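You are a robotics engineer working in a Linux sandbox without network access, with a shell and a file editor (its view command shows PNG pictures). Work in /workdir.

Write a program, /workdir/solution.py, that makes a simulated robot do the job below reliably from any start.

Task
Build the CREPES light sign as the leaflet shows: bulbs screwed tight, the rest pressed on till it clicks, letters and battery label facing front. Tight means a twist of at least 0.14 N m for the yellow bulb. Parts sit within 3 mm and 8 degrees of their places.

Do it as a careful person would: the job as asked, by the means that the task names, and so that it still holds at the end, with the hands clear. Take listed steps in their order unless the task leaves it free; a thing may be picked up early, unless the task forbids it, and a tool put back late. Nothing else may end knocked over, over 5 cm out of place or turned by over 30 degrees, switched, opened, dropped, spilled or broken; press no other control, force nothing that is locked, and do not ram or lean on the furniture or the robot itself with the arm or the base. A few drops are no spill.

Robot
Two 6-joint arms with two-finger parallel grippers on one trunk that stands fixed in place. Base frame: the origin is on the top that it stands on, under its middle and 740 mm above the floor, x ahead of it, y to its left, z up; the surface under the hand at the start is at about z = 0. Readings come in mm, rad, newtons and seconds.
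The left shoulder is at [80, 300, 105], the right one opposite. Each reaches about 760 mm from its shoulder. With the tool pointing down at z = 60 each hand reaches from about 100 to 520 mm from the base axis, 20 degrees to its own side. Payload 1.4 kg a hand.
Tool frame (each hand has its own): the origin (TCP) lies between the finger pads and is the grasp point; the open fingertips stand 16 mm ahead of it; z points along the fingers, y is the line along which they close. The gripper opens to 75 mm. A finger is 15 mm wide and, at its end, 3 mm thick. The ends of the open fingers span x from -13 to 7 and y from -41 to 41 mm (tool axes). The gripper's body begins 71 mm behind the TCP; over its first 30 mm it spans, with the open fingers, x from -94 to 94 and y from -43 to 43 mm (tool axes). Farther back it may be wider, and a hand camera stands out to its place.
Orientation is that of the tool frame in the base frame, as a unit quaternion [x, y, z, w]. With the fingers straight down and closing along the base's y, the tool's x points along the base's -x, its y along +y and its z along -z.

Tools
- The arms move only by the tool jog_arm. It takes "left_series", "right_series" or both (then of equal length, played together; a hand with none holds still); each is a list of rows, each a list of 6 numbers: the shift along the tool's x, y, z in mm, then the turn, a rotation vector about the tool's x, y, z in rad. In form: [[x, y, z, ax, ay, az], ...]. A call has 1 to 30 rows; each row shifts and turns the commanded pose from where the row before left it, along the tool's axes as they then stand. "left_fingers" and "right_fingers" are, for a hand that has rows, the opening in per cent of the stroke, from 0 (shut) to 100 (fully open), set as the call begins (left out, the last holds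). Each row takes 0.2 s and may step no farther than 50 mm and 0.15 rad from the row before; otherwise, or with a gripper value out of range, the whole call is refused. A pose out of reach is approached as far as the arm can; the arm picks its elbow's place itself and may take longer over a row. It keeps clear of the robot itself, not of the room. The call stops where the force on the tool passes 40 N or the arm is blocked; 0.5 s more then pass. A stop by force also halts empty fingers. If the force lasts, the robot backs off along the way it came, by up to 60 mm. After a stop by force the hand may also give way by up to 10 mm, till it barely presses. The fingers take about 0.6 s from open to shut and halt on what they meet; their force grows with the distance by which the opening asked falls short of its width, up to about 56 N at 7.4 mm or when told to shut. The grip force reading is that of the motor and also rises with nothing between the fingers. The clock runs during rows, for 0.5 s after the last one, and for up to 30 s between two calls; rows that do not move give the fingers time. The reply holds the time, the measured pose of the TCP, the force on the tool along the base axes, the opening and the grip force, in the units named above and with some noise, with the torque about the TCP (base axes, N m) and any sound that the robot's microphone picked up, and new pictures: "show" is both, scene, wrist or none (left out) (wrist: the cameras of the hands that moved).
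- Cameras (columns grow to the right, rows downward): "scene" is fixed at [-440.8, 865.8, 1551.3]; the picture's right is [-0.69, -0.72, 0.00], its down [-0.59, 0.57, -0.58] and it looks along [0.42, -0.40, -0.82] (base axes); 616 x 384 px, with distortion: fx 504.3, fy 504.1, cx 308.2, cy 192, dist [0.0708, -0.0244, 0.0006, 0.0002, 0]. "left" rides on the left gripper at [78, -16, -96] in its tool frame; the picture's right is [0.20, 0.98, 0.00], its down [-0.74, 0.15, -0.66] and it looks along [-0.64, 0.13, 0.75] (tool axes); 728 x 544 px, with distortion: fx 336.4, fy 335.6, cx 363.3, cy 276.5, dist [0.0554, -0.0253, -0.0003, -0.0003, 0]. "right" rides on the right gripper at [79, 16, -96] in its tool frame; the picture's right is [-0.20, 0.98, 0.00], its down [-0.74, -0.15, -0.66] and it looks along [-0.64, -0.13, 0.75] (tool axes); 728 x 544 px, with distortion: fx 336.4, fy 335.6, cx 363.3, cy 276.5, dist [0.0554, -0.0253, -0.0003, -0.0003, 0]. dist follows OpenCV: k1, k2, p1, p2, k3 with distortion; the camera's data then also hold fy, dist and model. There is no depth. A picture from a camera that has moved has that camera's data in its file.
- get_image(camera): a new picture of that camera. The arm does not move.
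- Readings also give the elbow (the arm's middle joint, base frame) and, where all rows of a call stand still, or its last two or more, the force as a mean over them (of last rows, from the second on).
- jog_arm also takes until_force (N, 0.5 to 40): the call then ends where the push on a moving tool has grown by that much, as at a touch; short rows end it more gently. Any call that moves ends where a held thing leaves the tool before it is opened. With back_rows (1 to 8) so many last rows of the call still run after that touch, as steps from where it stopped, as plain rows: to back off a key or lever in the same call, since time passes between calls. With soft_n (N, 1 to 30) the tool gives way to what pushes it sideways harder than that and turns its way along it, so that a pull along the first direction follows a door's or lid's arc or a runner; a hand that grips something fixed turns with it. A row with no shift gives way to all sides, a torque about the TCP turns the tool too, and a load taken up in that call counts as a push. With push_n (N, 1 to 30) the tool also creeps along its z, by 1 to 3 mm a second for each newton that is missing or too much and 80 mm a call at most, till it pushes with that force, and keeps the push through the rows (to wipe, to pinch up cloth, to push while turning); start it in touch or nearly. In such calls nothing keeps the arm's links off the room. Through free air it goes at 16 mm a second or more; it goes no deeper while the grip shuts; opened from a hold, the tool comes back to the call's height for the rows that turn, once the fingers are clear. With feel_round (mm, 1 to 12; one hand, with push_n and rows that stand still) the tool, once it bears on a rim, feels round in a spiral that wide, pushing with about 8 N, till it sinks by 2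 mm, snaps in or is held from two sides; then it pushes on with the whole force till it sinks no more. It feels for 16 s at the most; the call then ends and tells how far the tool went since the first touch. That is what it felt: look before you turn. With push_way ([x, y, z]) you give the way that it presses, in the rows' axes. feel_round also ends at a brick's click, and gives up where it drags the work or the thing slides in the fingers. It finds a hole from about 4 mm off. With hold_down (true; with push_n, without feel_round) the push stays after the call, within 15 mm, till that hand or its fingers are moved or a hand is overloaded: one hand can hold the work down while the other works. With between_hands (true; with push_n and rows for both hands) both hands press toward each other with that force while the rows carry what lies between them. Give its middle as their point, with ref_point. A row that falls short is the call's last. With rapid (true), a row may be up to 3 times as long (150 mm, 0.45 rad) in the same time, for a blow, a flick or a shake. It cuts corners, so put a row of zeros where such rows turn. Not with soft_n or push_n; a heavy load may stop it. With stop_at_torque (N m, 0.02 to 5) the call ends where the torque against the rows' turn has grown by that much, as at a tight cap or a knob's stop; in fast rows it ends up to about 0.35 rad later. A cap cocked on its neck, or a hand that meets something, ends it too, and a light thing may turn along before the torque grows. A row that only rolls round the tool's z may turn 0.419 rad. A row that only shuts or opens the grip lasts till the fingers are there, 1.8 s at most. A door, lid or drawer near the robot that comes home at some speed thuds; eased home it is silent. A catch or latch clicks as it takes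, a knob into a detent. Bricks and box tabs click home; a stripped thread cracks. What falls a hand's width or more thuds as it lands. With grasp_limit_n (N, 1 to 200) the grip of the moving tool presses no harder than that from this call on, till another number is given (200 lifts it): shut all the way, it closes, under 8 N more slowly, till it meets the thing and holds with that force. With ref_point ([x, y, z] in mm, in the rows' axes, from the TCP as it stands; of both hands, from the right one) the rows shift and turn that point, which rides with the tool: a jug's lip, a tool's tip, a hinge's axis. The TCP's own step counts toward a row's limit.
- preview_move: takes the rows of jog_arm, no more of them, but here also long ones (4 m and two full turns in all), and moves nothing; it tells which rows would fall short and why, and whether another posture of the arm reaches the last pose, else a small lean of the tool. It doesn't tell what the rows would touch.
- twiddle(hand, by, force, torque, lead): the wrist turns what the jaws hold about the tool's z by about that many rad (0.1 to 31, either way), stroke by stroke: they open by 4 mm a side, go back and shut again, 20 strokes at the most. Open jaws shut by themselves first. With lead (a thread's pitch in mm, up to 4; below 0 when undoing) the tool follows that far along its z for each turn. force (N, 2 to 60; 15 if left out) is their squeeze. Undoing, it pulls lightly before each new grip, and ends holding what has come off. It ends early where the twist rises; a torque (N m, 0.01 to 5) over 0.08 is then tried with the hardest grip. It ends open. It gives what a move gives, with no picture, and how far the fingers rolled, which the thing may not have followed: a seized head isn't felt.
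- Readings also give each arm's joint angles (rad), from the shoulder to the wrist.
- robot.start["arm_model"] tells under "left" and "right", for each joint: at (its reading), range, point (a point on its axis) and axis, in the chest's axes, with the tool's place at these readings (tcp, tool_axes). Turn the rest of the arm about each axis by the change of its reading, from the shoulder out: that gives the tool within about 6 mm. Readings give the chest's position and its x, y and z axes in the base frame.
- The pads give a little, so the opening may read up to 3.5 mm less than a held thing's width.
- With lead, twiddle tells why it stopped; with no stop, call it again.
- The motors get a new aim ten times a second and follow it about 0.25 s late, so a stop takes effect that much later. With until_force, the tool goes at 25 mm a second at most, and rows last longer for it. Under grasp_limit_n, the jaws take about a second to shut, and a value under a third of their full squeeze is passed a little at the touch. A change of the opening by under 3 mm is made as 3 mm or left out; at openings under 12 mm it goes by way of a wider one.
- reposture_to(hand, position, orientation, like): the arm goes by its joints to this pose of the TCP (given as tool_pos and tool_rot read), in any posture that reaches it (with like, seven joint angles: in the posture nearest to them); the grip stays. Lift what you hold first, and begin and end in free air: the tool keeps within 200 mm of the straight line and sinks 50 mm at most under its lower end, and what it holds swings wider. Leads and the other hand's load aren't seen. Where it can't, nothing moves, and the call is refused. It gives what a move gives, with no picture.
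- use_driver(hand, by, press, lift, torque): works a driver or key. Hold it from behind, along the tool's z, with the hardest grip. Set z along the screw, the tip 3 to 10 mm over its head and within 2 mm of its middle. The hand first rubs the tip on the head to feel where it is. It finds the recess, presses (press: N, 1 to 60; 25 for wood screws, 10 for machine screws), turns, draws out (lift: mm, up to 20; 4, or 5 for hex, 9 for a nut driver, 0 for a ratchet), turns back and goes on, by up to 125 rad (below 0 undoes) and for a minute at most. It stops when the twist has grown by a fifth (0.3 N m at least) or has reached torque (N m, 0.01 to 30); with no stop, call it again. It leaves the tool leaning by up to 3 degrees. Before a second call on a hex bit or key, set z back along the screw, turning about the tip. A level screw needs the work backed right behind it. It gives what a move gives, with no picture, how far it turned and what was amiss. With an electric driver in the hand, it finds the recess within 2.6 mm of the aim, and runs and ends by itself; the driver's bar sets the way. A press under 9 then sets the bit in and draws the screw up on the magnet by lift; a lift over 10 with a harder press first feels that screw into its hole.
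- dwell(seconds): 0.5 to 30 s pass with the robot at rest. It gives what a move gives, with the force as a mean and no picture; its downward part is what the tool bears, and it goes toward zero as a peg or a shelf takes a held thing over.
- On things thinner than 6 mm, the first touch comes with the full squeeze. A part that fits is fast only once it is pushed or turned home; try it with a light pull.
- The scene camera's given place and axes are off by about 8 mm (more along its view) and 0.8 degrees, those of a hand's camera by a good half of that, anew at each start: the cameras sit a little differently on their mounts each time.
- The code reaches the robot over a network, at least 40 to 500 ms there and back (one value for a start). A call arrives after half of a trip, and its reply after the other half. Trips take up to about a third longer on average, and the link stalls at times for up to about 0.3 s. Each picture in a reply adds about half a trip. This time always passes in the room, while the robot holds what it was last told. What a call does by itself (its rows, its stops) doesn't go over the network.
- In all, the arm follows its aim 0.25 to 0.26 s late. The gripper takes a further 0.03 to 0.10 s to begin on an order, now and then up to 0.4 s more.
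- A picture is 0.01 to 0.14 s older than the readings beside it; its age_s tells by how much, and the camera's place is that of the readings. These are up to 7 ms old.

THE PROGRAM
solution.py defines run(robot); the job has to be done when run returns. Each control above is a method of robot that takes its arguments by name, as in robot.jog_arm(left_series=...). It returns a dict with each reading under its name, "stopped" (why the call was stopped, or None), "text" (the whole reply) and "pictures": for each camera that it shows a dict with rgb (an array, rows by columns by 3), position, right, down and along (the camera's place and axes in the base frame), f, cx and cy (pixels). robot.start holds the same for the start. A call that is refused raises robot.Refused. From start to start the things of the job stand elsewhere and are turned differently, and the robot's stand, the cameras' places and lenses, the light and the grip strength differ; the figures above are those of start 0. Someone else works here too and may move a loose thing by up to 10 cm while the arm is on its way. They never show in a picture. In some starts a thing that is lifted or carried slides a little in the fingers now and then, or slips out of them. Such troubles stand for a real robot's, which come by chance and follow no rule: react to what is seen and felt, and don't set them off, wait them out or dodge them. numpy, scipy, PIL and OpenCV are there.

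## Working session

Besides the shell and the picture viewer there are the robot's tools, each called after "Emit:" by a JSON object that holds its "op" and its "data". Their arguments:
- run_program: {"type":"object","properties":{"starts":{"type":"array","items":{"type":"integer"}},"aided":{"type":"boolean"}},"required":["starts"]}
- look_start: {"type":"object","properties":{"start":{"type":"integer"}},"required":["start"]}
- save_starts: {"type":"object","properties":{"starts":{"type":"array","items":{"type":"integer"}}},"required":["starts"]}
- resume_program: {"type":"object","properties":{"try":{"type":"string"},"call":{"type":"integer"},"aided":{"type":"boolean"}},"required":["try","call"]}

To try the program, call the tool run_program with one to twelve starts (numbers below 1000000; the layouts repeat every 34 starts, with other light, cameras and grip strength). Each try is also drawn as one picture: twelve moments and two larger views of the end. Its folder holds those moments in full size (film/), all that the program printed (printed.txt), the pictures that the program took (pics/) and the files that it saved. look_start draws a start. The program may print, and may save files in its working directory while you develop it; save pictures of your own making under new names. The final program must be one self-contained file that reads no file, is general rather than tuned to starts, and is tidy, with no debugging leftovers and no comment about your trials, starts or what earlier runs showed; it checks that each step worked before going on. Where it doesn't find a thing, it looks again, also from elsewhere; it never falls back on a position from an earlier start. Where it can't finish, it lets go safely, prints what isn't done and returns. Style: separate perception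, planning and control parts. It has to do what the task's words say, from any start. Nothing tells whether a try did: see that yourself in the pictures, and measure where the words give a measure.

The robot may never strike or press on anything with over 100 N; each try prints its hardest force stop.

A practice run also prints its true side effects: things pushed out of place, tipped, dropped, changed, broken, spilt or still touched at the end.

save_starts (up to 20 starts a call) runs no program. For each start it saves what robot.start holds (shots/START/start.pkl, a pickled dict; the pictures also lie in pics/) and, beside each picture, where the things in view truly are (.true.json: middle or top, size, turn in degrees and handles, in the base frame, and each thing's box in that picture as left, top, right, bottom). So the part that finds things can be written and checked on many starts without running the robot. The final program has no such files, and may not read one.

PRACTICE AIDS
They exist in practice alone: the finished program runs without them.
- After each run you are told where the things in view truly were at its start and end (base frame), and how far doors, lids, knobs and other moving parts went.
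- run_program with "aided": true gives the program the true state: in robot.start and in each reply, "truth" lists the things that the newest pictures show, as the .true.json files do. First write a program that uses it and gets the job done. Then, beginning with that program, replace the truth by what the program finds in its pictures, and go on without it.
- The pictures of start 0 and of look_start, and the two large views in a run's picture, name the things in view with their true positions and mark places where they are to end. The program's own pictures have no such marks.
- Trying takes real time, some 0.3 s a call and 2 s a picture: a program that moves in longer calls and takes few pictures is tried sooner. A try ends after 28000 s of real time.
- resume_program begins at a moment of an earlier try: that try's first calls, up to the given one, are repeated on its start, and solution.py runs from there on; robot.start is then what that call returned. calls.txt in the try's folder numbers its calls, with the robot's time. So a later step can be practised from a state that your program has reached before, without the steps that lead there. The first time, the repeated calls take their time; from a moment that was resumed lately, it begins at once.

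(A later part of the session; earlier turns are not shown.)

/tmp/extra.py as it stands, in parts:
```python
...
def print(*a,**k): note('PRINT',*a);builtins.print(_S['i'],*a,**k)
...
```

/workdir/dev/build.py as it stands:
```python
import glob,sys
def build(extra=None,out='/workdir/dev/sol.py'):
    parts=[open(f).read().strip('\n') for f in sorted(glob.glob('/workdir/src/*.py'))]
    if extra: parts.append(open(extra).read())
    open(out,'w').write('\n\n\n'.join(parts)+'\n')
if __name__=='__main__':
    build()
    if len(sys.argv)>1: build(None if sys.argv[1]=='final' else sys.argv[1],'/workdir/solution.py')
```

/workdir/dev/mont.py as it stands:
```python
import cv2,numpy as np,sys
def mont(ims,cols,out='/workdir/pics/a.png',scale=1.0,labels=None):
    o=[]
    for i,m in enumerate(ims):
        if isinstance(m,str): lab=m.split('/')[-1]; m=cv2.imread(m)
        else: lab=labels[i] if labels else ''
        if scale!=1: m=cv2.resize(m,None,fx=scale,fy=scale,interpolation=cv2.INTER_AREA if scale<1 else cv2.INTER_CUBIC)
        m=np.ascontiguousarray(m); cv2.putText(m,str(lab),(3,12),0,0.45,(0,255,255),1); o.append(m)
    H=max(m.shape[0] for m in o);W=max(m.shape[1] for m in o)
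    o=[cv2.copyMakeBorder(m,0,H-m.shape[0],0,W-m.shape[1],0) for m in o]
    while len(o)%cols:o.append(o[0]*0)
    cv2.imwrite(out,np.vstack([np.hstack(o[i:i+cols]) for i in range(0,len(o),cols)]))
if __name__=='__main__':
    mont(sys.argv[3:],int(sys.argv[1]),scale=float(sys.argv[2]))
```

```bash
cd /workdir && cat src/55*.py src/60*.py src/65*.py src/66*.py
```

```text
# ----------------------------------------------------------------------------------------------
# Planning: the hand's shape, and how each kind of part can rest and be gripped
# ----------------------------------------------------------------------------------------------


def lattice(corners, counts):
    """Points that fill a quadrilateral (4 corners) or the faces of a hexahedron (two rings of 4)."""
    corners = np.asarray(corners, float).reshape(-1, 4, 3)
    u, v, w = (axis.ravel()[:, None] for axis in np.meshgrid(*(np.linspace(0, 1, n) for n in counts), indexing="ij"))
    rings = [(1 - v) * ((1 - u) * ring[0] + u * ring[1]) + v * ((1 - u) * ring[3] + u * ring[2]) for ring in corners]
    outside = np.any(np.hstack([u, v, w]) % 1 == 0, 1)
    return ((1 - w) * rings[0] + w * rings[-1])[outside]


def block_corners(x0, x1, y0, y1, z0, z1):
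    return np.array([[(x, y, z) for x, y in rectangle(x0, x1, y0, y1)] for z in (z0, z1)], float)


class HandShape:
    """Points on a gripper, its camera and its arm."""

    CAMERA_PROFILE = [(70, -103), (87, -88), (101, -105), (84, -121)]

    def __init__(self, hand):
        self.hand = hand
        fingers = []
        for side in (-1, 1):
            rings = finger_rings(FINGER + [FINGER_ROOT], side)
            fingers.append(np.vstack([lattice(rings[k:k + 2], counts)
                                      for k, counts in enumerate([(2, 3, 5), (2, 4, 4), (2, 4, 2)])]))
        camera = [[(x, -16 * SIDE[hand] + dy, z) for x, z in self.CAMERA_PROFILE] for dy in (-14, 14)]
        drum = [(-44 + 36 * np.cos(a), 36 * np.sin(a), z) for a in np.arange(8) * np.pi / 4 for z in (-125, -160, -195)]
        body = np.vstack([lattice(block_corners(-96, 14, -43, 43, -101, -69), (5, 4, 2)), lattice(camera, (2, 2, 2)),
                          [(40, -8 * SIDE[hand], -100)], drum])
        self.points = np.vstack(fingers + [body])
        self.spread = np.concatenate([np.full(len(fingers[0]), -0.5), np.full(len(fingers[1]), 0.5), np.zeros(len(body))])
        self.points, keep = np.unique(np.round(np.c_[self.points, self.spread], 1), axis=0, return_index=True)
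        self.points, self.spread = self.points[:, :3], self.spread[keep]
        self.margins = 0.03 * np.linalg.norm(self.points, axis=1)

    def opened(self, gap):
        return self.points + np.multiply.outer(np.multiply.outer(gap, self.spread), [0.0, 1.0, 0.0])

    def forearm(self, joints):
        """Points round the forearm and the wrist, in the room."""
        places = arm_chain(self.hand, joints)[1]
        elbow, knuckle = places[..., 2:3, :], places[..., 3:4, :]
        middles = knuckle + np.array([0.0, 0.25, 0.5, 0.75])[:, None] * (elbow - knuckle)
        around = 42.0 * np.vstack([np.eye(3)[:2], -np.eye(3)])
        return (middles[..., None, :] + around).reshape(middles.shape[:-2] + (-1, 3))


@dataclass
class Grip:
    """A tool pose in a part's own frame; firm grips may press the part home."""
    tool: np.ndarray
    width: float
    cost: float
    firm: bool


def grips_round(skin, closing, point, lead, leans, cost=0.0, firm_within=-1.0):
    """Grips closing along x (0) or y (1) with a point that far ahead of the TCP, leaning from straight down."""
    grips = []
    for lean, flip in product(np.radians(leans), (0.0, np.pi)):
        rotation = turn(closing, lean) @ turn(2, np.pi / 2 * (1 - closing) + flip) @ turn(1, np.pi)
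        tool = pose(rotation, point) @ shift(0, 0, -lead)
        x, y, z = carry(inverse(tool), skin).T
        back = np.interp(-z, [-section[0] for section in FINGER], [section[2] for section in FINGER])
        between, pads = (z < 16) & (x < 8) & (x > back - 1), (z < 15) & (z > -22) & (np.abs(x) < 6.5)
        if pads.sum() < 10 or z.min() < -58:
            continue
        low, high = y[pads].min(), y[pads].max()
        if y[between].min() > low - 1.1 and y[between].max() < high + 1.1:
            firm = abs(lean) <= np.radians(firm_within)
            grips.append(Grip(tool @ shift(0, (low + high) / 2, 0), high - low + 1, cost, firm))
    return grips


def resting(model, rotation):
    """The pose of a model so turned that it touches the table, with its middle over the origin."""
    middle = rotation @ model.middle
    return pose(rotation, [-middle[0], -middle[1], -(model.points @ rotation[2] - model.radius[:, 0]).min()])


@dataclass
class Kind:
    """A kind of part. It may be left in its first few rests; a round one looks alike after any spin about z."""
    name: str
    model: Model
    colour: int
    rests: list
    layovers: int
    grips: list
    squeeze: float
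    least_area: float
    round: bool = False
    skin: np.ndarray = field(init=False)
    shell: np.ndarray = field(init=False)

    def __post_init__(self):
        self.rests = [resting(self.model, rotation) for rotation in self.rests]
        self.skin, self.shell = self.model.skin(2), self.model.skin(9)

    def yaws(self, rest):
        """The turns on the table that make it look different."""
        return [0.0] if self.round and rest[2, 2] > 0.9 else np.radians(np.arange(0, 360, 10))


QUARTER = np.pi / 2
STAND_UP_LEANS = np.array([-130, -120, -110, -100, -90, -80, -70, -65, -60, -55, -50, -42])


def letter_kind(letter):
    model = letter_model(letter)
    skin, lying = model.skin(1), QUARTER + np.arctan2(5, 70)
    height = {"C": 72, "E": 78, "P": 67, "R": 67, "S": 72}[letter]
    grips = grips_round(skin, 0, (0, 0, height), 10, np.concatenate([STAND_UP_LEANS, -STAND_UP_LEANS]), 0.1)
    grips += grips_round(skin, 0, (0, 0, height), 4, [-32, -24, -16, -8, 8, 16, 24, 32], 0.45, 45)
    grips += grips_round(skin, 0, (0, 0, 8.5), 7, np.outer([-1, 1], np.arange(60, 141, 10)).ravel(), 0.1)
    grips += grips_round(skin, 1, (0, 0, 81), -6, np.arange(-50, 51, 7.1), 0.0, 45)
    grips += grips_round(skin, 1, (0, 0, 75), 0, [-110, -90, -70, -60, 60, 70, 90, 110], 0.2)
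    rests = [turn(0, lying), np.eye(3), turn(0, -lying), turn(1, -QUARTER), turn(1, QUARTER)]
    return Kind(letter, model, RED, rests, 2, grips, 45.0, 700.0)


def battery_kind():
    model = battery_model()
    skin, grips = model.skin(1), []
    for height, upright in ((64, 0), (11, 180)):
        grips += grips_round(skin, 0, (0, 0, height), 6, upright + np.concatenate([STAND_UP_LEANS, -STAND_UP_LEANS]), 0.1)
        for closing in (0, 1):
            grips += grips_round(skin, closing, (0, 0, height), 0, upright + np.arange(-40, 41, 8), 0.0, 45)
        grips += grips_round(skin, 1, (0, 0, height), 0, upright + np.array([-110, -90, -70, -60, 60, 70, 90, 110]), 0.2)
    grips += grips_round(skin, 0, (0, 0, 37.5), 6, np.outer([-1, 1], np.arange(50, 131, 10)).ravel(), 0.1)
    rests = [turn(0, QUARTER), np.eye(3), turn(0, -QUARTER), turn(0, np.pi), turn(1, QUARTER), turn(1, -QUARTER)]
    return Kind("battery", model, PALE, rests, 3, grips, 45.0, 800.0)


def knob_kind():
    model = knob_model()
    grips = grips_round(model.skin(1), 1, (0, 0, 12), 8, np.arange(-48, 49, 8), 0.0, 45)
    grips += grips_round(model.skin(1), 1, (0, 0, 10.5), 8, np.outer([-1, 1], np.arange(56, 181, 12)).ravel(), 0.2)
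    return Kind("knob", model, PALE, [np.eye(3), turn(1, QUARTER)], 1, grips, 40.0, 250.0, True)


def bulb_kind():
    model = bulb_model()
    grips = grips_round(model.skin(1), 1, (0, 0, GLOBE_CENTRE), 3, np.arange(-64, 65, 8), 0.0, 90)
    kind = Kind("bulb", model, YELLOW, [np.eye(3), turn(1, QUARTER - 0.16)], 0, grips, 20.0, 600.0, True)
    kind.rests[0] = shift(0, 0, BLOCK_FLOOR)
    return kind


def kit():
    kinds = [bulb_kind(), knob_kind(), battery_kind()] + [letter_kind(letter) for letter in sorted(set(WORD))]
    return {kind.name: kind for kind in kinds}
# ----------------------------------------------------------------------------------------------
# Planning: free space and the ways through it
# ----------------------------------------------------------------------------------------------

MAP_CELL, MAP_CORNER, MAP_SHAPE = 2.5, np.array([-200.0, -800.0]), (480, 640)
LEAST_ROOM, LEAST_CLEARANCE = 0.03, 2.5


def map_cells(points):
    cells = ((points[..., :2] - MAP_CORNER) / MAP_CELL).astype(np.int32)
    return cells[..., 0].clip(0, MAP_SHAPE[0] - 1), cells[..., 1].clip(0, MAP_SHAPE[1] - 1)


def stamp_column(heights, x, y, radius, top):
    mark = np.zeros(MAP_SHAPE, np.uint8)
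    row, col = map_cells(np.array([x, y]))
    cv2.circle(mark, (int(col), int(row)), int(radius / MAP_CELL), 1, -1)
    np.maximum(heights, mark * np.int16(top), out=heights)


def stamp_points(heights, points):
    np.maximum.at(heights, map_cells(points), points[:, 2].astype(np.int16) + 1)


class Terrain:
    """The heights of all that stands on the table, widened in steps to tell how clear a point is."""

    STEPS = np.array([0, 1, 2, 3, 5, 7, 10])

    def __init__(self, heights):
        self.heights = np.stack([cv2.dilate(heights, disc(step)) for step in self.STEPS], -1)
        self.heights[self.heights == 0] = -100

    def clearance(self, points, margins=0.0):
        """The least clearance (mm, up to 25) of each set of points; the table top counts three times as far."""
        over = points[..., 2:].astype(np.float32) - self.heights[map_cells(points)]
        beside = np.minimum(over, (self.STEPS * MAP_CELL).astype(np.float32)).max(-1)
        return np.minimum(beside - margins, 3 * (points[..., 2] - margins)).min(-1)


class Reach:
    """What one arm can do in a given terrain; joints are readings, poses are true."""

    def __init__(self, shape, calibration, terrain):
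        self.hand, self.shape, self.calibration, self.terrain = shape.hand, shape, calibration, terrain

    def joints(self, tools):
        return self.calibration.read_joints(self.hand, tools)

    def room(self, tools):
        return joint_room(self.joints(tools))

    def hand_clearance(self, tools, gaps):
        return self.terrain.clearance(carry(tools, self.shape.opened(gaps)), self.shape.margins)

    def clearance(self, joints, gap, load=None):
        """Of the hand, the forearm and the points (tool frame) of what it holds."""
        tools = self.calibration.true_tool(self.hand, joints)
        least = np.minimum(self.hand_clearance(tools, gap), self.terrain.clearance(self.shape.forearm(joints)))
        if load is not None:
            points = carry(tools, load)
            least = np.minimum(least, np.minimum(self.terrain.clearance(points), points[..., 2].min(-1) - 3.0))
        return least

    def eased(self, tool):
        """The pose, leant outward about the TCP as far as the wrist needs it."""
        for _ in range(12):
            joints = self.joints(tool)
            excess = joints[3] - JOINT_HIGH[3] + 0.02
            if excess <= 0:
                break
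            axis = arm_chain(self.hand, joints)[2][3]
            tool = pose(Rotation.from_rotvec(-axis * (0.5 * excess + 0.004)).as_matrix() @ tool[:3, :3], tool[:3, 3])
        return tool

    def raised(self, joints, rise, draw_in=0.0):
        tool = arm_pose(self.hand, joints)
        inward = unit((ARM_FOOT * [1, SIDE[self.hand], 1] - tool[:3, 3]) * [1, 1, 0])
        moved = arm_joints(self.hand, shift(*(rise * UP + draw_in * inward)) @ tool)
        moved[[0, 4, 5]] = joints[[0, 4, 5]]
        return np.clip(moved, JOINT_LOW + 0.02, JOINT_HIGH - 0.02)

    def route(self, start, end, gap, load=None):
        """Joint angles, closely spaced, along a free way from start to end; None if none is found."""
        heights = [arm_pose(self.hand, joints)[2, 3] for joints in (start, end)]
        ways = [[start, end]]
        for draw_in, rise in product((0.0, 90.0), (0.0, 35.0, 70.0, 110.0, 160.0, 230.0)):
            tops = [self.raised(joints, max(heights) + rise - height, draw_in) for joints, height in zip((start, end), heights)]
            ways.append([start, *tops, end])
        for rise, share in product((60.0, 130.0), (0.0, 1.0)):
            first, last = self.raised(start, rise), self.raised(end, rise)
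            high = self.raised((first + last) / 2, 80.0, 80.0)
            ways.append([start, first, np.where(np.arange(6) < 4, high, last * share + first * (1 - share)), last, end])
        best, best_spare = None, -np.inf
        for corners in ways:
            path = np.vstack([np.linspace(a, b, 2 + int(np.abs(b - a).max() / 0.025))[1:]
                              for a, b in zip(corners, corners[1:])])
            path = np.vstack([start, path])
            clear = self.clearance(path, gap, load)
            places = arm_pose(self.hand, path)[:, :3, 3]
            gone = np.concatenate([[0.0], np.cumsum(np.linalg.norm(np.diff(places, axis=0), axis=1))])
            wanted = np.minimum(17.0, np.minimum(clear[0] + 0.12 * gone, clear[-1] + 0.12 * (gone[-1] - gone)) - 2.0)
            spare = np.min(clear - wanted)
            if spare >= 0:
                return path
            if spare > best_spare and clear.min() >= min(LEAST_CLEARANCE, clear[0] - 1.0, clear[-1] - 1.0):
                best, best_spare = path, spare
        return best
# ----------------------------------------------------------------------------------------------
# Planning: chains of transfers that bring a part to its seat
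# ----------------------------------------------------------------------------------------------

SPINS = pose(turn(2, np.arange(24) * np.pi / 12))
BACK_OFF = 42.0


def opening_for(width, tight=False):
    return np.minimum(width + (9.0 if tight else 22.0), STROKE)


@dataclass
class Station:
    """Poses in which a part may be left, how far it must go straight up there, what that costs, and the seat there."""
    poses: np.ndarray
    lift: float
    cost: float = 0.0
    seat: Seat = None


@dataclass
class Transfer:
    """One hand takes the part from one pose and leaves it in another, at a station."""
    hand: str
    grip: Grip
    source: np.ndarray
    target: np.ndarray
    station: Station


class TransferPlanner:
    """The cheapest chain from the first station to the last; clearances are checked only as they are needed."""

    def __init__(self, kind, reaches, stations, shunned=(), direct=True):
        self.kind, self.reaches, self.stations = kind, reaches, stations
        self.poses = np.concatenate([station.poses for station in stations])
        sizes = [len(station.poses) for station in stations]
        self.station = np.repeat(np.arange(len(stations)), sizes)
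        self.lift = np.repeat([station.lift for station in stations], sizes)
        self.fee = np.repeat([station.cost for station in stations], sizes)
        self.first, self.last = self.station == 0, self.station == len(stations) - 1
        self.tools = np.array([grip.tool for grip in kind.grips])
        self.widths = np.array([grip.width for grip in kind.grips])
        self.costs = np.stack([self._reach_costs(reaches[hand]) for hand in HANDS], 1)
        lean = np.arccos(np.clip(-self.tools[:, 2, 2], -1, 1))
        firm = np.array([grip.firm for grip in kind.grips])
        self.costs[self.last] += np.where(firm, 2.5 * lean ** 2, np.inf)
        self.costs[self.first] += np.where(firm & (not direct), np.inf, 0.0)
        for hand, grip in shunned:
            self.costs[self.first, HANDS.index(hand)] += [0.6 * (other is grip) for other in kind.grips]
        self.checked = np.zeros(self.costs.shape[:2], bool)

    def _reach_costs(self, reach):
        costs = np.full((len(self.poses), len(self.tools)), np.inf)
        tools = self.poses[:, None] @ self.tools
        foot = ARM_FOOT[:2] * [1, SIDE[reach.hand]]
        likely = (tools[..., 2, 2] < -0.25) & (np.linalg.norm(tools[..., :2, 3] - foot, axis=-1) < 770)
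        likely[likely] = joint_room(arm_joints(reach.hand, tools[likely])) > -0.15
        lifted = tools[likely]
        lifted[:, 2, 3] += np.broadcast_to(self.lift[:, None], likely.shape)[likely]
        room = np.minimum(reach.room(tools[likely]), reach.room(lifted))
        least = np.where(self.first | self.last, LEAST_ROOM, 0.08)[np.nonzero(likely)[0]]
        costs[likely] = np.where(room > least, 12 * np.maximum(0.2 - room, 0) ** 2, np.inf)
        return costs + [grip.cost for grip in self.kind.grips]

    def _check(self, index, side):
        """Adds the cost of nearness to obstacles for all grips of one hand at one pose."""
        reach, costs = self.reaches[HANDS[side]], self.costs[index, side]
        open_ = np.flatnonzero(np.isfinite(costs))
        tools = self.poses[index] @ self.tools[open_]
        gaps = opening_for(self.widths[open_], self.last[index])
        clear = np.min([reach.hand_clearance(tools @ shift(0, 0, -back), gaps) for back in (0, 20, BACK_OFF)], 0)
        least = LEAST_CLEARANCE if self.first[index] or self.last[index] else 5.0
        costs[open_] += np.where(clear > least, 0.005 * np.maximum(14 - clear, 0) ** 2, np.inf)
        self.checked[index, side] = True

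    def _cheapest(self):
        """The least cost as far as is known, and (source, side, grip, target) of each transfer in that chain."""
        costs = self.costs.reshape(len(self.poses), -1)
        arrived, rounds, best = np.where(self.first, 0.0, np.inf), [], (np.inf, 0, 0)
        for count in range(1, 6):
            if count >= best[0]:
                break
            taking = arrived[:, None] + costs
            sources = taking.argmin(0)
            leaving = taking.min(0) + costs
            columns, arrived = leaving.argmin(1), leaving.min(1) + 1.0 + self.fee
            origins = np.arange(len(arrived))
            goal = np.flatnonzero(self.last)[arrived[self.last].argmin()]
            best = min(best, (arrived[goal], count, goal))
            if self.kind.round:
                order = np.lexsort((arrived, self.station))
                origins = order[np.searchsorted(self.station[order], self.station)]
            arrived = np.where(self.first | self.last, np.inf, arrived[origins])
            rounds.append((sources, columns, origins))
        chain, target = [], best[2]
        for number in reversed(range(best[1] if np.isfinite(best[0]) else 0)):
            sources, columns, _ = rounds[number]
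            source = sources[columns[target]]
            chain.insert(0, (source, *divmod(columns[target], len(self.tools)), target))
            target = rounds[number - 1][2][source]
        return best[0], chain

    def plan(self):
        """The cost and the transfers; there are none if no chain is possible."""
        for index, side in product(np.flatnonzero(self.first | self.last), (0, 1)):
            self._check(index, side)
        while True:
            cost, chain = self._cheapest()
            doubtful = {(index, side) for source, side, _, target in chain for index in (source, target)
                        if not self.checked[index, side]}
            if not doubtful:
                return cost, [Transfer(HANDS[side], self.kind.grips[grip], self.poses[source], self.poses[target],
                                       self.stations[self.station[target]]) for source, side, grip, target in chain]
            for index, side in doubtful:
                for other in np.flatnonzero((self.station == self.station[index]) & ~self.checked[:, side]):
                    self._check(other, side)
# ----------------------------------------------------------------------------------------------
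# Planning: turning a bulb, and drawing a far part nearer
# ----------------------------------------------------------------------------------------------

SWEEP_STEP = np.radians(5.0)


def swept(reach, axis, tool, gap, count):
    """A tool pose turned clockwise about a frame's z in steps, and at which of them the arm is free."""
    tools = axis @ pose(turn(2, -SWEEP_STEP * np.arange(count))) @ inverse(axis) @ tool
    joints = reach.joints(tools)
    free = (joint_room(joints) > 0.05) & (joints[:, 2] > 0.6)
    free[free] = reach.hand_clearance(tools[free], gap) > 2.0
    return tools, free


def sinking(tools):
    """The poses of a stroke as they follow the thread down."""
    tools = tools.copy()
    tools[:, 2, 3] -= np.arange(len(tools)) * SWEEP_STEP * THREAD_PITCH / (2 * np.pi)
    return tools


def stroke_from(reach, axis, tool, gap):
    """The poses of a clockwise turn that begins at a tool pose and goes as far as it can."""
    tools, free = swept(reach, axis, tool, gap, 44)
    free[:3] = True
    return sinking(tools[:np.argmin(np.append(free, False))])


def longest_stroke(reach, axis, tool, gap):
    """The poses of the longest clockwise turn that a tool pose can make about an axis, from wherever."""
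    tools, free = swept(reach, axis, tool, gap, 144)
    labels, count = ndimage.label(free)
    return tools[labels == 1 + np.argmax(np.bincount(labels)[1:])][:46] if count else tools[:0]


def best_stroke(reaches, bulb, gap):
    """The hand and the tool poses that turn a standing bulb with the fewest strokes and the least lean."""
    options = []
    for hand, lean in product(HANDS, np.radians(np.arange(-48, 49, 4))):
        tool = bulb @ pose(turn(1, np.pi + lean), GLOBE_CENTRE * UP) @ shift(0, 0, -2)
        tools = longest_stroke(reaches[hand], bulb, tool, gap)
        options.append((len(tools) - 20 * abs(lean), hand, sinking(tools)))
    return max(options, key=lambda option: option[0])[1:]


@dataclass
class Drag:
    """A tool pose with the shut fingertips on top of a part, and the pull along the table."""
    hand: str
    tool: np.ndarray
    pull: np.ndarray


def plan_drag(reaches, kind, frame, random):
    """The steepest way to draw a part toward an arm over free table, or None."""
    skin, shell = carry(frame, kind.skin), carry(frame, kind.shell)
    top = skin[skin[:, 2] > skin[:, 2].max() - 2.5]
    contact = np.append(top[:, :2].mean(0), top[:, 2].max())
    options = []
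    for hand, aside, length in product(HANDS, (0.0, -0.4, 0.4, -0.8, 0.8, -1.2, 1.2), (120.0, 70.0)):
        reach, outward = reaches[hand], contact - ARM_FOOT * [1, SIDE[hand], 1]
        azimuth = np.arctan2(outward[1], outward[0])
        pull = turn(2, azimuth + aside) @ [-length, 0.0, 0.0]
        along = pose(position=np.outer(np.linspace(0, 1, 7), pull))
        room_beside = reach.terrain.clearance(carry(along, shell * [1, 1, 0] + 9 * UP))
        if room_beside[1:].min() < min(room_beside[0], 15.0) or room_beside[-1] < 12.0:
            continue
        for tilt, roll in product(np.radians(np.arange(20, 80, 5)), (0.0, QUARTER, -QUARTER)):
            tool = pose(turn(2, azimuth) @ turn(1, np.pi - tilt) @ turn(2, roll), contact) @ shift(0, 0, -15)
            tools = np.concatenate([along @ tool, [shift(0, 0, 15) @ tool, tool @ shift(0, 0, -BACK_OFF)]])
            if reach.room(tools).min() > 0.05 and reach.hand_clearance(tools, 0.0).min() > 4.0:
                cost = tilt + 0.3 * abs(aside) + 0.1 * abs(roll) - length / 200 + random.uniform(0, 0.1)
                options.append((cost, Drag(hand, tool, pull)))
                break
    return min(options, key=lambda option: option[0], default=(0.0, None))[1]
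```

```bash
cd /workdir && cat dev/rp.py dev/t1.py dev/sh.py dev/trace.py dev/lay.py; grep -v "look \|  base \|things" runs/009_start3/notes.txt | cut -c1-190 | head -110
```

```text
"""replay(run, stop): runs the program offline on a logged try; own=True uses the try's own solution.py. Returns (namespace, job)."""
from u import *
class Halt(BaseException): pass
class Replay:
    class Refused(Exception): pass
    def __init__(s,run,stop): s.L=loadlog(run);s.i=0;s.stop=stop;s.start=s.full(s.L[0][2]);s.warned=False
    def full(s,o): return {**o,'pictures':{h:withrgb(p) for h,p in o['pictures'].items()}}
    def jog_arm(s,**kw):
        s.i+=1
        if s.i>=min(len(s.L),s.stop+1): raise Halt
        old=s.L[s.i][1]
        if not s.warned and (set(old)!=set(kw) or any(np.shape(old[k])!=np.shape(kw[k]) for k in kw)): print('diverged at',s.i);s.warned=True
        return s.full(s.L[s.i][2])
def replay(run,stop,own=True,patch=None):
    code=open(f'/workdir/runs/{run}/solution.py').read() if own else open('/workdir/dev/sol.py').read()+open('/workdir/dev/w.py').read()
    import types;m=types.ModuleType('m');sys.modules['m']=m;ns=m.__dict__;exec(compile(code,'replayed','exec'),ns);jobs=[]
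    ns['hook'](ns['Job'],'__init__',lambda s,*a:jobs.append(s))
    if patch: patch(m)
    try: ns['run'](Replay(run,stop))
    except Halt: pass
    return m,jobs[0]
from rp import *
def grab(run,calls,what='fit_model'):
    out=[]
    def patch(m):
        old=m.fit_model
        def f(model,picture,*a,**k):
            r=old(model,picture,*a,**k)
            if m._S['i'] in calls: out.append((m._S['i'],model,picture,r))
            return r
        m.fit_model=f
    m,job=replay(run,max(calls),patch=patch);return m,job,out
def show(out,calls,zoom=2,half=(150,110),cols=2,pick=None):
    ims=[]
    for c in calls:
        o=[x for x in out if x[0]==c];best={}
        for _,mo,p,r in o:
            if id(mo) not in best or r.support>best[id(mo)][1].support: best[id(mo)]=(mo,r)
        small=min(best.values(),key=lambda b:len(b[0].points));u=p.project(carry(small[1].seen_from,small[0].middle))
        u=np.clip(u,half,np.array([728,480])-half)
        ims.append(draw(p,[(mo,r.seen_from) for mo,r in best.values()],zoom,crop=(*(u-half),*(u+half))))
    mont(ims,cols,labels=[str(c) for c in calls])
if __name__=='__main__':
    calls=[int(c) for c in sys.argv[2:]];m,job,out=grab(sys.argv[1],calls);show(out,calls)
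from u import *
L=loadlog(sys.argv[1]);D={i:p['file'] for i,(n,kw,o) in enumerate(L) for h,p in o['pictures'].items()}
ims=[cv2.imread(D[int(i)])[:440] for i in sys.argv[4:]]
ims=[np.uint8(255*(m/255.)**.8) for m in ims]
mont(ims,int(sys.argv[2]),scale=float(sys.argv[3]),labels=sys.argv[4:])
from u import *
def trace(run,a,b):
    L=pickle.load(open(f'/workdir/runs/{run}/log.pkl','rb'));aim={h:tool(L[0][2],h) for h in HANDS}
    for i,(n,kw,o) in enumerate(L):
        for h in HANDS:
            if h+'_series' in kw or kw.get('hand')==h:
                old=aim[h]
                for r in kw.get(h+'_series',[]): aim[h]=aim[h]@from_step(np.array(r,float))
                T=tool(o,h)
                if a<=i<=b: print(i,n[:3],h[0],'%.1f'%o['time'],len(kw.get(h+'_series',[])),'cmd',(aim[h]-old)[:3,3].round(1),'pos',T[:3,3],'err',(T-aim[h])[:3,3].round(1),'dq',((arm_joints(h,T)-arm_joints(h,aim[h]))*57.3).round(1),'F',o[h+'_wrist_force'],{k:v for k,v in kw.items() if 'series' not in k and k not in('show','push_way')})
                if o['stopped'] or 'push_n' in kw or n!='jog_arm': aim[h]=T
if __name__=='__main__': trace(sys.argv[1],int(sys.argv[2]),int(sys.argv[3]))
import json,glob,pickle,numpy as np
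def layout(s):
    T={}
    for f in sorted(glob.glob(f'/workdir/shots/{s}/pics/*.true.json')):
        j=json.load(open(f)); j=j if isinstance(j,list) else j.get('things',j)
        for t in j:
            c=t.get('centre') or t.get('middle') or t.get('top')
            T[(t['name'],round(c[0]),round(c[1]))]=t
    return list(T.values())
if __name__=='__main__':
    print(layout(0)[:3])
    for s in range(34):
        L=layout(s); g=lambda n:[t for t in L if n in t['name']]
        f=lambda t:'(%d,%d,%d)'%(t['centre'][0],t['centre'][1],t.get('yaw',0))
        print(s,'B',*map(f,g('sign base')),'bl',*map(f,g('bulb block')),'k',*map(f,g('knob')),'bat',*map(f,g('battery')),*[t['name'][7]+f(t) for t in g('letter')])
0 0s /workdir/runs/009_start3
22 96s PLAN knob [ 503. -527.   11.] r/24>[488.  41.  34.]u cpu 0.2
23 119s   sight knob 0.75 96 [-3.3 -1.1 -1.8 -0.2  0.2 -0.1]
25 122s   took 27.00 [0.7 0.  0.1 0.  0.1 0. ] F [0.1, -0.2, 0.1]
26 127s   held  [-0.4 -0.1  1.5  0.1  0.  -0. ] gap 26.60 0.69/57 0.68/56 0.68/56 0.68/56 0.67/55 0.68/56 0.67/55
26 127s   seat [ 4.5  1.2 23.2 -0.1 -0.1 -0. ] 0.80/178 TRUE [478.0, 54.0, 67.0] yaw 29.0 tilt 0
27 129s   held  [-0.2 -0.   0.7  0.   1.3 -0. ] gap 26.60 0.61/52 0.56/50 0.56/50 0.61/52 0.55/49 0.29/31 0.60/52
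27 129s   seat [-4.1 -0.  13.5  0.   2.3 -0. ] 0.75/183 TRUE [473.0, 48.0, 57.0] yaw 29.0 tilt 1
28 130s   held  [-0.4 -0.1  1.4 -0.1 -0.2  0. ] gap 26.60 0.71/62
28 130s   seat [ 0.9 -0.4 14.3  0.1 -1.5  0. ] 0.74/176 TRUE [476.0, 50.0, 58.0] yaw 29.0 tilt 1
29 132s   held  [-0.4 -0.2  1.6 -0.  -0.2  0. ] gap 26.60 0.67/57 0.66/57 0.66/57 0.66/57 0.66/57 0.66/57 0.66/57
29 132s   seat [ 2.8 -0.6 21.5  0.1 -1.   0. ] 0.80/178 TRUE [478.0, 52.0, 65.0] yaw 29.0 tilt 1
30 133s   held  [-0.4 -0.1  1.3 -0.1  0.1  0. ] gap 26.60 0.70/60
30 133s   seat [ 0.1 -0.5 16.5  0.1  0.6 -0. ] 0.81/188 TRUE [476.0, 50.0, 60.0] yaw 29.0 tilt 1
31 134s   lowered [-0.1  1.6  0.9  0.1  0.1  0.2] [1.6, 1.7, 4.6]
32 136s   REPLY heard: snap
32 136s   push 16.00 [-0.2  1.6 -3.   0.  -0.6  0.2] [-1.9, -2.5, 13.2]
33 138s   push 1.00 [ 0.3  1.5 -0.8  0.  -0.   0.2] [-4.1, -2.9, 2.7]
35 140s PLAN battery [ 688. -355.   15.] cpu 1.1
36 148s PLAN battery [ 688. -355.   15.] cpu 1.1
37 152s PLAN battery [ 688. -355.   15.] cpu 1.3
39 162s PLAN battery [ 688. -355.   15.] cpu 1.1
40 165s PLAN battery [ 688. -355.   15.] cpu 1.1
41 169s PLAN battery [ 688. -355.   15.] cpu 1.1
42 174s PLAN battery [ 688. -355.   15.] cpu 1.2
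43 180s PLAN battery [ 688. -355.   15.] cpu 1.3
44 186s PLAN battery [ 688. -355.   15.] cpu 1.3
46 194s PLAN battery [ 688. -355.   15.] cpu 1.1
48 202s PLAN battery [ 688. -355.   15.] cpu 0.9
49 206s PLAN battery [ 688. -355.   15.] cpu 1.1
50 212s PLAN battery [ 688. -355.   15.] cpu 1.2
51 217s PLAN battery [ 688. -355.   15.] cpu 1.2
53 229s PLAN battery [ 688. -355.   15.] cpu 1.3
55 239s PLAN battery [ 688. -355.   15.] cpu 1.1
57 248s PLAN letter 1 (C) [602. 378.  13.] l/110>[218.  49.  16.]l l/70>[140. -60.   0.]u r/35>[524. -41.  62.]u cpu 3.2
58 257s   sight C 0.45 130 [-7.3 -1.5 -2.5 -0.2 -0.3  0.3]
61 261s   took 49.60 [ 0.1  0.  -1.8  0.   0.1 -0. ] F [-2.7, 0.0, -0.6]
62 266s   held  [ 1.1 -0.   0.8  0.1  0.3 -0.5] gap 49.60 0.41/103 0.40/102 0.40/102 0.40/102 0.40/102 0.40/102 0.40/102
65 270s   put
65 270s PLAN letter 1 (C) [263.  60.  13.] l/70>[140. -60.   0.]u r/35>[524. -41.  62.]u cpu 1.3
66 277s   sight C 0.73 145 [ 8.2  2.5 -0.   0.2 -0.1  0.1]
69 281s   took 44.00 [ 0.3  0.  -1.2  0.   0.3 -0. ] F [2.7, -0.7, 0.5]
70 287s   held  [ 0.7 -1.8  1.2  0.   0.5 -0. ] gap 44.00 0.97/73
73 291s   put
73 291s PLAN letter 1 (C) [139. -62.  43.] r/35>[525. -41.  62.]u cpu 0.5
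75 301s   sight C 0.41 82 [-4.8  8.3  0.5 -0.1  0.1 -0.1]
75 301s PRINT letter 1 (C): the C is not where it was
78 312s PLAN letter 1 (C) [139. -57.  43.] r/35>[525. -41.  62.]u cpu 0.5
80 323s   sight C 0.46 94 [-2.9  3.9  0.6 -0.   0.3  0.3]
83 327s   took 19.60 [-0.8  0.  -0.7  0.   0.2  0. ] F [-0.3, -0.9, 0.3]
84 333s   held  [ 0.4 -0.2  0.5  0.1 -0.5 -0. ] gap 19.60 0.44/91 0.50/104 0.50/103 0.51/104 0.51/107 0.50/104 0.50/105
84 333s   seat [ 0.6  2.1 16.8  0.8  0.4  0. ] 0.99/55 TRUE [516.0, -29.0, 121.0] yaw -139.0 tilt 3
85 334s   held  [ 1.2  0.1  0.4  0.1  1.1 -0.8] gap 19.60 0.48/98 0.45/96 0.45/95 0.45/96 0.47/100 0.47/100 0.45/95
85 334s   seat [ 2.7  1.5 16.3  0.8 -1.8  0.7] 0.88/58 TRUE [516.0, -27.0, 120.0] yaw -139.0 tilt 2
86 336s   held  [ 1.4 -0.2  0.7  0.1  0.5 -0.3] gap 19.60 0.40/86 0.49/104 0.38/75 0.48/103 0.40/85 0.39/76 0.49/102
86 336s   seat [ 2.7  0.4 10.7 -0.2 -0.4 -0.6] 0.93/61 TRUE [515.0, -28.0, 115.0] yaw -140.0 tilt 3
87 337s   held  [ 1.5 -0.2  0.8  0.1  0.2 -0.4] gap 19.60 0.46/96 0.49/106 0.50/106 0.49/104 0.49/105 0.49/105 0.49/106
87 337s   seat [-1.4  0.1 16.3 -0.3  0.9 -0.5] 0.89/62 TRUE [517.0, -25.0, 121.0] yaw -140.0 tilt 4
88 338s   held  [ 0.4  0.2 -0.6  0.3 -0.1 -0.7] gap 19.60 0.42/81 0.49/107 0.48/106 0.49/105 0.48/103 0.49/108 0.47/108
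88 338s   seat [-1.8  0.3 19.4  0.2  0.7 -0. ] 0.88/65 TRUE [517.0, -25.0, 122.0] yaw -139.0 tilt 3
89 340s   held  [ 1.4 -0.1  0.5  0.2  0.5 -0.2] gap 19.60 0.42/92 0.48/106 0.47/103 0.47/104 0.48/106 0.49/106 0.47/103
89 340s   seat [ 0.  -0.9 15.5 -0.4 -0.3 -0.2] 0.95/66 TRUE [516.0, -25.0, 120.0] yaw -139.0 tilt 3
90 341s   lowered [-4.8 -1.5  8.9 -0.1  1.3  0.2] [-0.8, -0.6, 11.5]
91 343s   push 1.00 [-5.1 -1.2 10.5 -0.2  0.9  0.2] [-3.3, -2.4, 0.7]
92 344s   held  [ 2.2 -0.3 -0.2 -0.   1.2  0.1] gap 19.60 0.47/109 0.48/110 0.48/110 0.47/108 0.48/111 0.48/111 0.47/108
92 344s   seat [ 0.9 -2.  13.3 -0.8 -0.8 -0.1] 0.90/60 TRUE [515.0, -26.0, 118.0] yaw -139.0 tilt 2
93 345s   held  [ 2.3 -0.3 -0.3  0.   1.1  0.1] gap 19.60 0.45/103 0.45/104 0.45/104 0.45/104 0.45/104 0.45/104 0.45/104
93 345s   seat [ 1.4 -1.1 11.5 -0.4 -0.4  0.3] 0.93/60 TRUE [515.0, -26.0, 117.0] yaw -139.0 tilt 1
94 347s   held  [ 2.2 -0.3 -0.2 -0.1  1.2 -0. ] gap 19.60 0.47/110 0.45/88 0.46/91 0.44/86 0.45/90 0.46/89 0.46/92
94 347s   seat [ 1.5  1.2 12.6  0.3 -0.5  0.1] 0.78/53 TRUE [516.0, -28.0, 118.0] yaw -139.0 tilt 1
95 348s   held  [ 2.2 -0.3 -0.1 -0.1  1.2  0. ] gap 19.60 0.52/116 0.51/114 0.51/114 0.51/115 0.50/112 0.51/114 0.51/114
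95 348s   seat [-1.3  1.1 17.5  0.4  0.3  0.2] 0.78/49 TRUE [517.0, -27.0, 122.0] yaw -139.0 tilt 1
96 349s   held  [ 2.2 -0.2 -0.2 -0.   1.2  0. ] gap 19.60 0.48/111 0.42/80 0.49/109 0.49/109 0.46/92 0.46/86 0.49/109
96 349s   seat [ 1.4 -0.5 14.3  0.  -0.2 -0.4] 0.85/59 TRUE [515.0, -27.0, 120.0] yaw -139.0 tilt 1
97 351s   held  [ 2.2 -0.2 -0.3 -0.   1.2 -0. ] gap 19.60 0.51/114 0.44/89 0.43/85 0.51/110 0.44/87 0.50/111 0.41/84
97 351s   seat [-0.5 -0.6 17.3 -0.   0.2 -0.2] 0.87/60 TRUE [516.0, -26.0, 122.0] yaw -139.0 tilt 1
98 353s   lowered [-0.7 -0.   1.9  0.2  0.2 -0.1] [1.5, 1.1, 3.0]
99 354s   push 16.00 [-5.6  0.1 -2.3  0.4  1.9  0.2] [-3.5, -3.4, 13.2]
100 356s   push 22.00 [-8.3 -0.7 -4.7  0.4  3.1  0.2] [-6.9, -5.8, 20.2]
101 358s   push 28.00 [-11.9  -1.1 -12.5   0.3   4.1   0.4] [-10.3, -7.1, 24.0]
101 358s PRINT letter 1 (C): a move was refused: 34.0 is not a number from 1 to 30
102 362s   held  [ 3.  -0.9  0.3 -0.5 -0.6  0.2] gap 19.60 0.51/98 0.49/104 0.49/107 0.49/108 0.50/107 0.49/105 0.49/106
105 366s   put
105 366s PLAN letter 1 (C) [ 513. -200.   43.] r/42>[525. -41.  62.]u cpu 0.5
106 368s   sight C 0.46 119 [15.9  2.3 -3.8 -0.3  0.3  0.6]
106 368s PRINT letter 1 (C): the C does not lie as was thought
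106 368s PLAN letter 1 (C) [ 505. -213.   41.] r/35>[525. -41.  62.]u cpu 0.6
107 370s   sight C 0.47 125 [ 2.  -0.4  0.5 -0.   0.2 -0.6]
110 374s PRINT letter 1 (C): the C was not gripped
110 374s PLAN letter 1 (C) [ 503. -215.   41.] r/42>[525. -41.  62.]u cpu 0.5
111 376s   sight C 0.54 142 [-1.5  0.4  0.6  0.   0.3 -0. ]
114 380s PRINT letter 1 (C): the C was not gripped
114 380s PLAN letter 1 (C) [ 505. -214.   42.] r/21>[120. 120.   0.]u r/35>[525. -41.  62.]u cpu 0.5
115 383s   sight C 0.58 128 [ 2.  -3.4 -0.7 -0.2  0.2  0. ]
118 387s PRINT letter 1 (C): the C was not gripped
118 387s PLAN letter 1 (C) [ 501. -213.   42.] r/28>[200.   0.   0.]u r/35>[525. -41.  62.]u cpu 0.5
119 390s   sight C 0.50 128 [-0.5  2.4  0.2 -0.1 -0.1 -0.1]
122 394s PRINT letter 1 (C): the C was not gripped
122 394s PLAN letter 1 (C) [ 503. -215.   42.] r/49>[ 520. -200.    0.]u r/35>[525. -41.  62.]u cpu 0.6
123 397s   sight C 0.55 135 [-1.5  1.4  1.5  0.1  0.   0. ]
126 401s PRINT letter 1 (C): the C was not gripped
126 401s PLAN letter 1 (C) [ 505. -214.   43.] r/13>[120. 120.   0.]u r/35>[525. -41.  62.]u cpu 0.6
127 404s   sight C 0.59 134 [ 3.5 -4.5 -1.8 -0.2 -0.  -0.1]
130 408s PRINT letter 1 (C): the C was not gripped
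130 408s PLAN letter 1 (C) [ 499. -214.   42.] r/35>[525. -42.  62.]u cpu 0.4
131 412s   sight C 0.46 126 [-2.4  3.3 -0.1  0.1  0.2  0.3]
134 416s PRINT letter 1 (C): the C was not gripped
134 416s PLAN letter 1 (C) [ 503. -215.   42.] r/42>[180.  80.   0.]u r/35>[525. -42.  62.]u cpu 0.6
135 421s   sight C 0.57 149 [ 0.6 -3.3  1.8 -0.3  0.2  0. ]
138 425s PRINT letter 1 (C): the C was not gripped
```

```bash
cd /workdir/dev && time python3 t1.py 009_start3 58 62 66 75 80 89 107 111 2>&1 | tail -5
```

```text
    calls=[int(c) for c in sys.argv[2:]];m,job,out=grab(sys.argv[1],calls);show(out,calls)
                                                                           ~~~~^^^^^^^^^^^
  File "/workdir/dev/t1.py", line 18, in show
    small=min(best.values(),key=lambda b:len(b[0].points));u=p.project(carry(small[1].seen_from,small[0].middle))
ValueError: min() iterable argument is empty
real	0m59.330s
user	0m59.052s
sys	0m0.516s
```

View /workdir/pics/a.png

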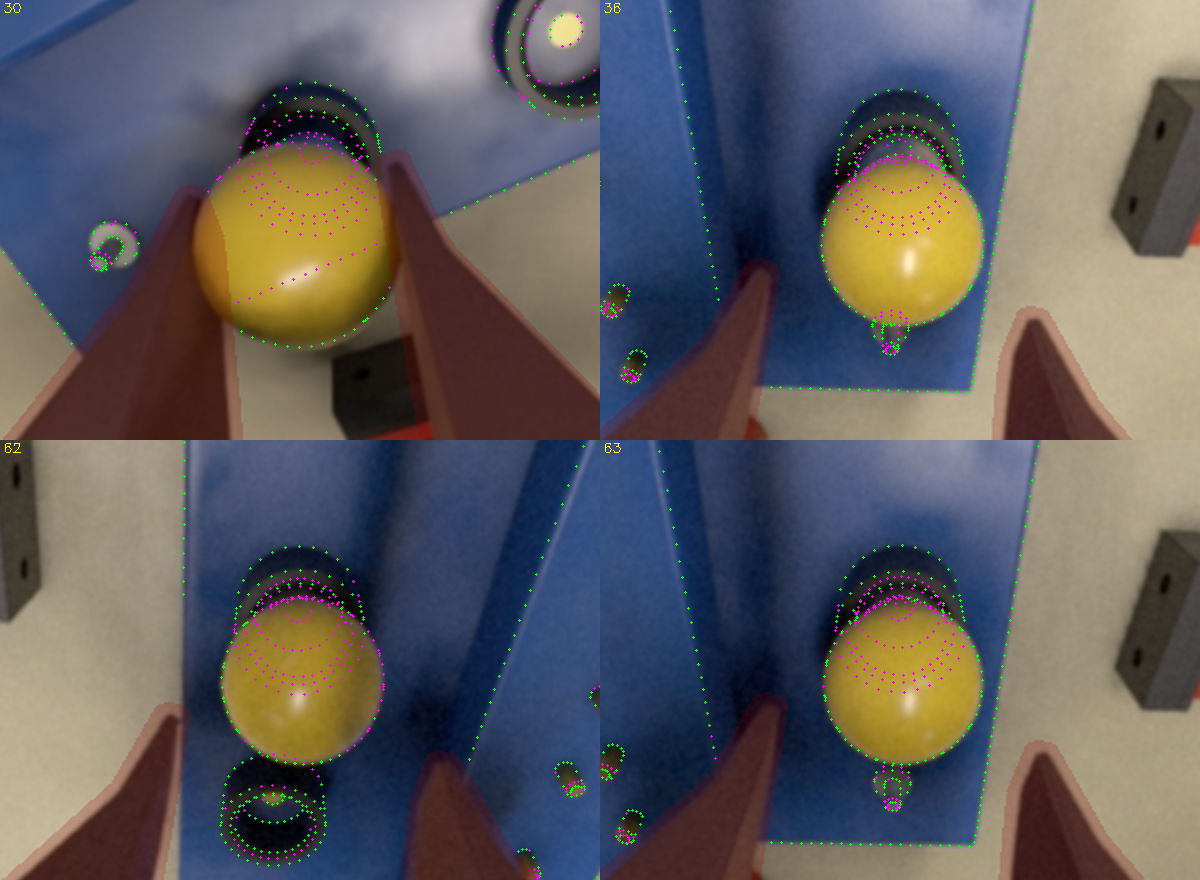

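```bash
cd /workdir/dev && sed -i 's/    for c in calls:\n        o=/XX/' t1.py && python3 - <<'E'
s=open('t1.py').read()
s=s.replace("    ims=[]\n","    ims=[];calls=[c for c in calls if any(x[0]==c for x in out)];print(calls)\n")
open('t1.py','w').write(s)
E
cat u.py; (time python3 t1.py 009_start3 58 62 66 75 80 89 107 111 2>&1 | tail -5)
```

```text
import sys,pickle,json,time,glob; sys.path.insert(0,'/workdir/dev')
import build; build.build()
from sol import *
from mont import mont
np.set_printoptions(precision=2,suppress=True,linewidth=170)
def loadpic(path):
    j=json.load(open(path[:-4]+'.json')); j['rgb']=cv2.imread(path)[...,::-1]; return j
def q6(r,h): q=r[h+'_joint angles']; return np.array(q[:2]+q[3:])
def tool(r,h): return pose(Rotation.from_quat(r[h+'_tool_rot']).as_matrix(),r[h+'_tool_pos'])
def shots(log):
    L=pickle.load(open(log,'rb'));last=None
    for n,kw,o in L:
        if 'left_tool_pos' in o: last=o
        for h,p in (o.get('pictures') or {}).items(): yield h,p,last
def draw(pic,items,zoom=1,gamma=0.75,crop=None):
    im=np.uint8(255*(np.clip(pic.rgb[...,::-1],0,255)/255.)**gamma)
    im[pic.hidden>0]=im[pic.hidden>0]*0.8+[0,0,30]
    im=cv2.resize(im,None,fx=zoom,fy=zoom,interpolation=cv2.INTER_CUBIC)
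    for k,(m,T) in enumerate(items):
        c=Contour(m,T,pic)
        if not len(c.points): continue
        _,px,n=c.in_picture(T,pic); off,st=c.match(pic,px,n,1.5)
        for p,o,s in zip((px+.5)*zoom-.5,off,st):
            cv2.circle(im,(int(round(p[0])),int(round(p[1]))),0 if zoom<2 else 1,(0,255,0) if s>0.15 and abs(o)<1.5 else (255,0,255),-1)
    if crop is not None: im=im[max(0,int(crop[1]*zoom)):int(crop[3]*zoom),max(0,int(crop[0]*zoom)):int(crop[2]*zoom)]
    return im
def deg(s): s=np.array(s,float).copy(); s[...,3:]*=57.296; return s
def loadlog(run):
    """log entries with a loader for their pictures"""
    L=pickle.load(open(f'/workdir/runs/{run}/log.pkl','rb'));files={h:sorted(glob.glob(f'/workdir/runs/{run}/pics/*_{h}.png'),key=lambda f:int(f.split('/')[-1].split('_')[0])) for h in('left','right','scene')}
    for n,kw,o in L:
        for h,p in o['pictures'].items(): p['file']=files[h].pop(0)
    return L
def withrgb(p): return {**p,'rgb':cv2.imread(p['file'])[...,::-1]}
def truemap(L,G=np.eye(4)):
    H=np.zeros(MAP_SHAPE,np.int16)
    for t in L:
        if any(w in t['name'] for w in('leaflet','jar','sugar','bulb block')):
            c=t['centre'];T=G@on_table(c[0],c[1],np.radians(t['yaw']));g=np.mgrid[-.5:.5:300j,-.5:.5:150j].reshape(2,-1).T;z=np.ones(len(g))
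            if 'jar' in t['name']: z=1.*(np.hypot(*g.T)<.5)
            if 'leaflet' in t['name']: z=np.clip((g[:,1]+.5)*1.8,0.02,1)
            stamp_points(H,carry(T,np.c_[g,z]*t['size']))
    return H
def mapim(room,H=None,spots=True):
    h=room.heights();im=cv2.applyColorMap(np.uint8(np.clip(h,0,300)*.85),cv2.COLORMAP_TURBO);im[h==0]=255;im[h>=900]=90
    im[(h==0)&(room.unexplained()>0)]=215
    if H is not None: im[cv2.morphologyEx(np.uint8(H>1),cv2.MORPH_GRADIENT,disc(1))>0]=(255,0,255)
    if spots:
        for p,d in room.free_spots(None): r,c=map_cells(p);cv2.circle(im,(int(c),int(r)),3,(0,160,0),-1)
    return np.ascontiguousarray(im[::-1,::-1][30:430,20:620])
  File "replayed", line 1539, in shot
KeyError: 'right'

105 366s real 64.64 cpu 65.28
[58, 62, 66, 75, 80, 89]
real	1m5.300s
user	1m4.938s
sys	0m0.556s
```

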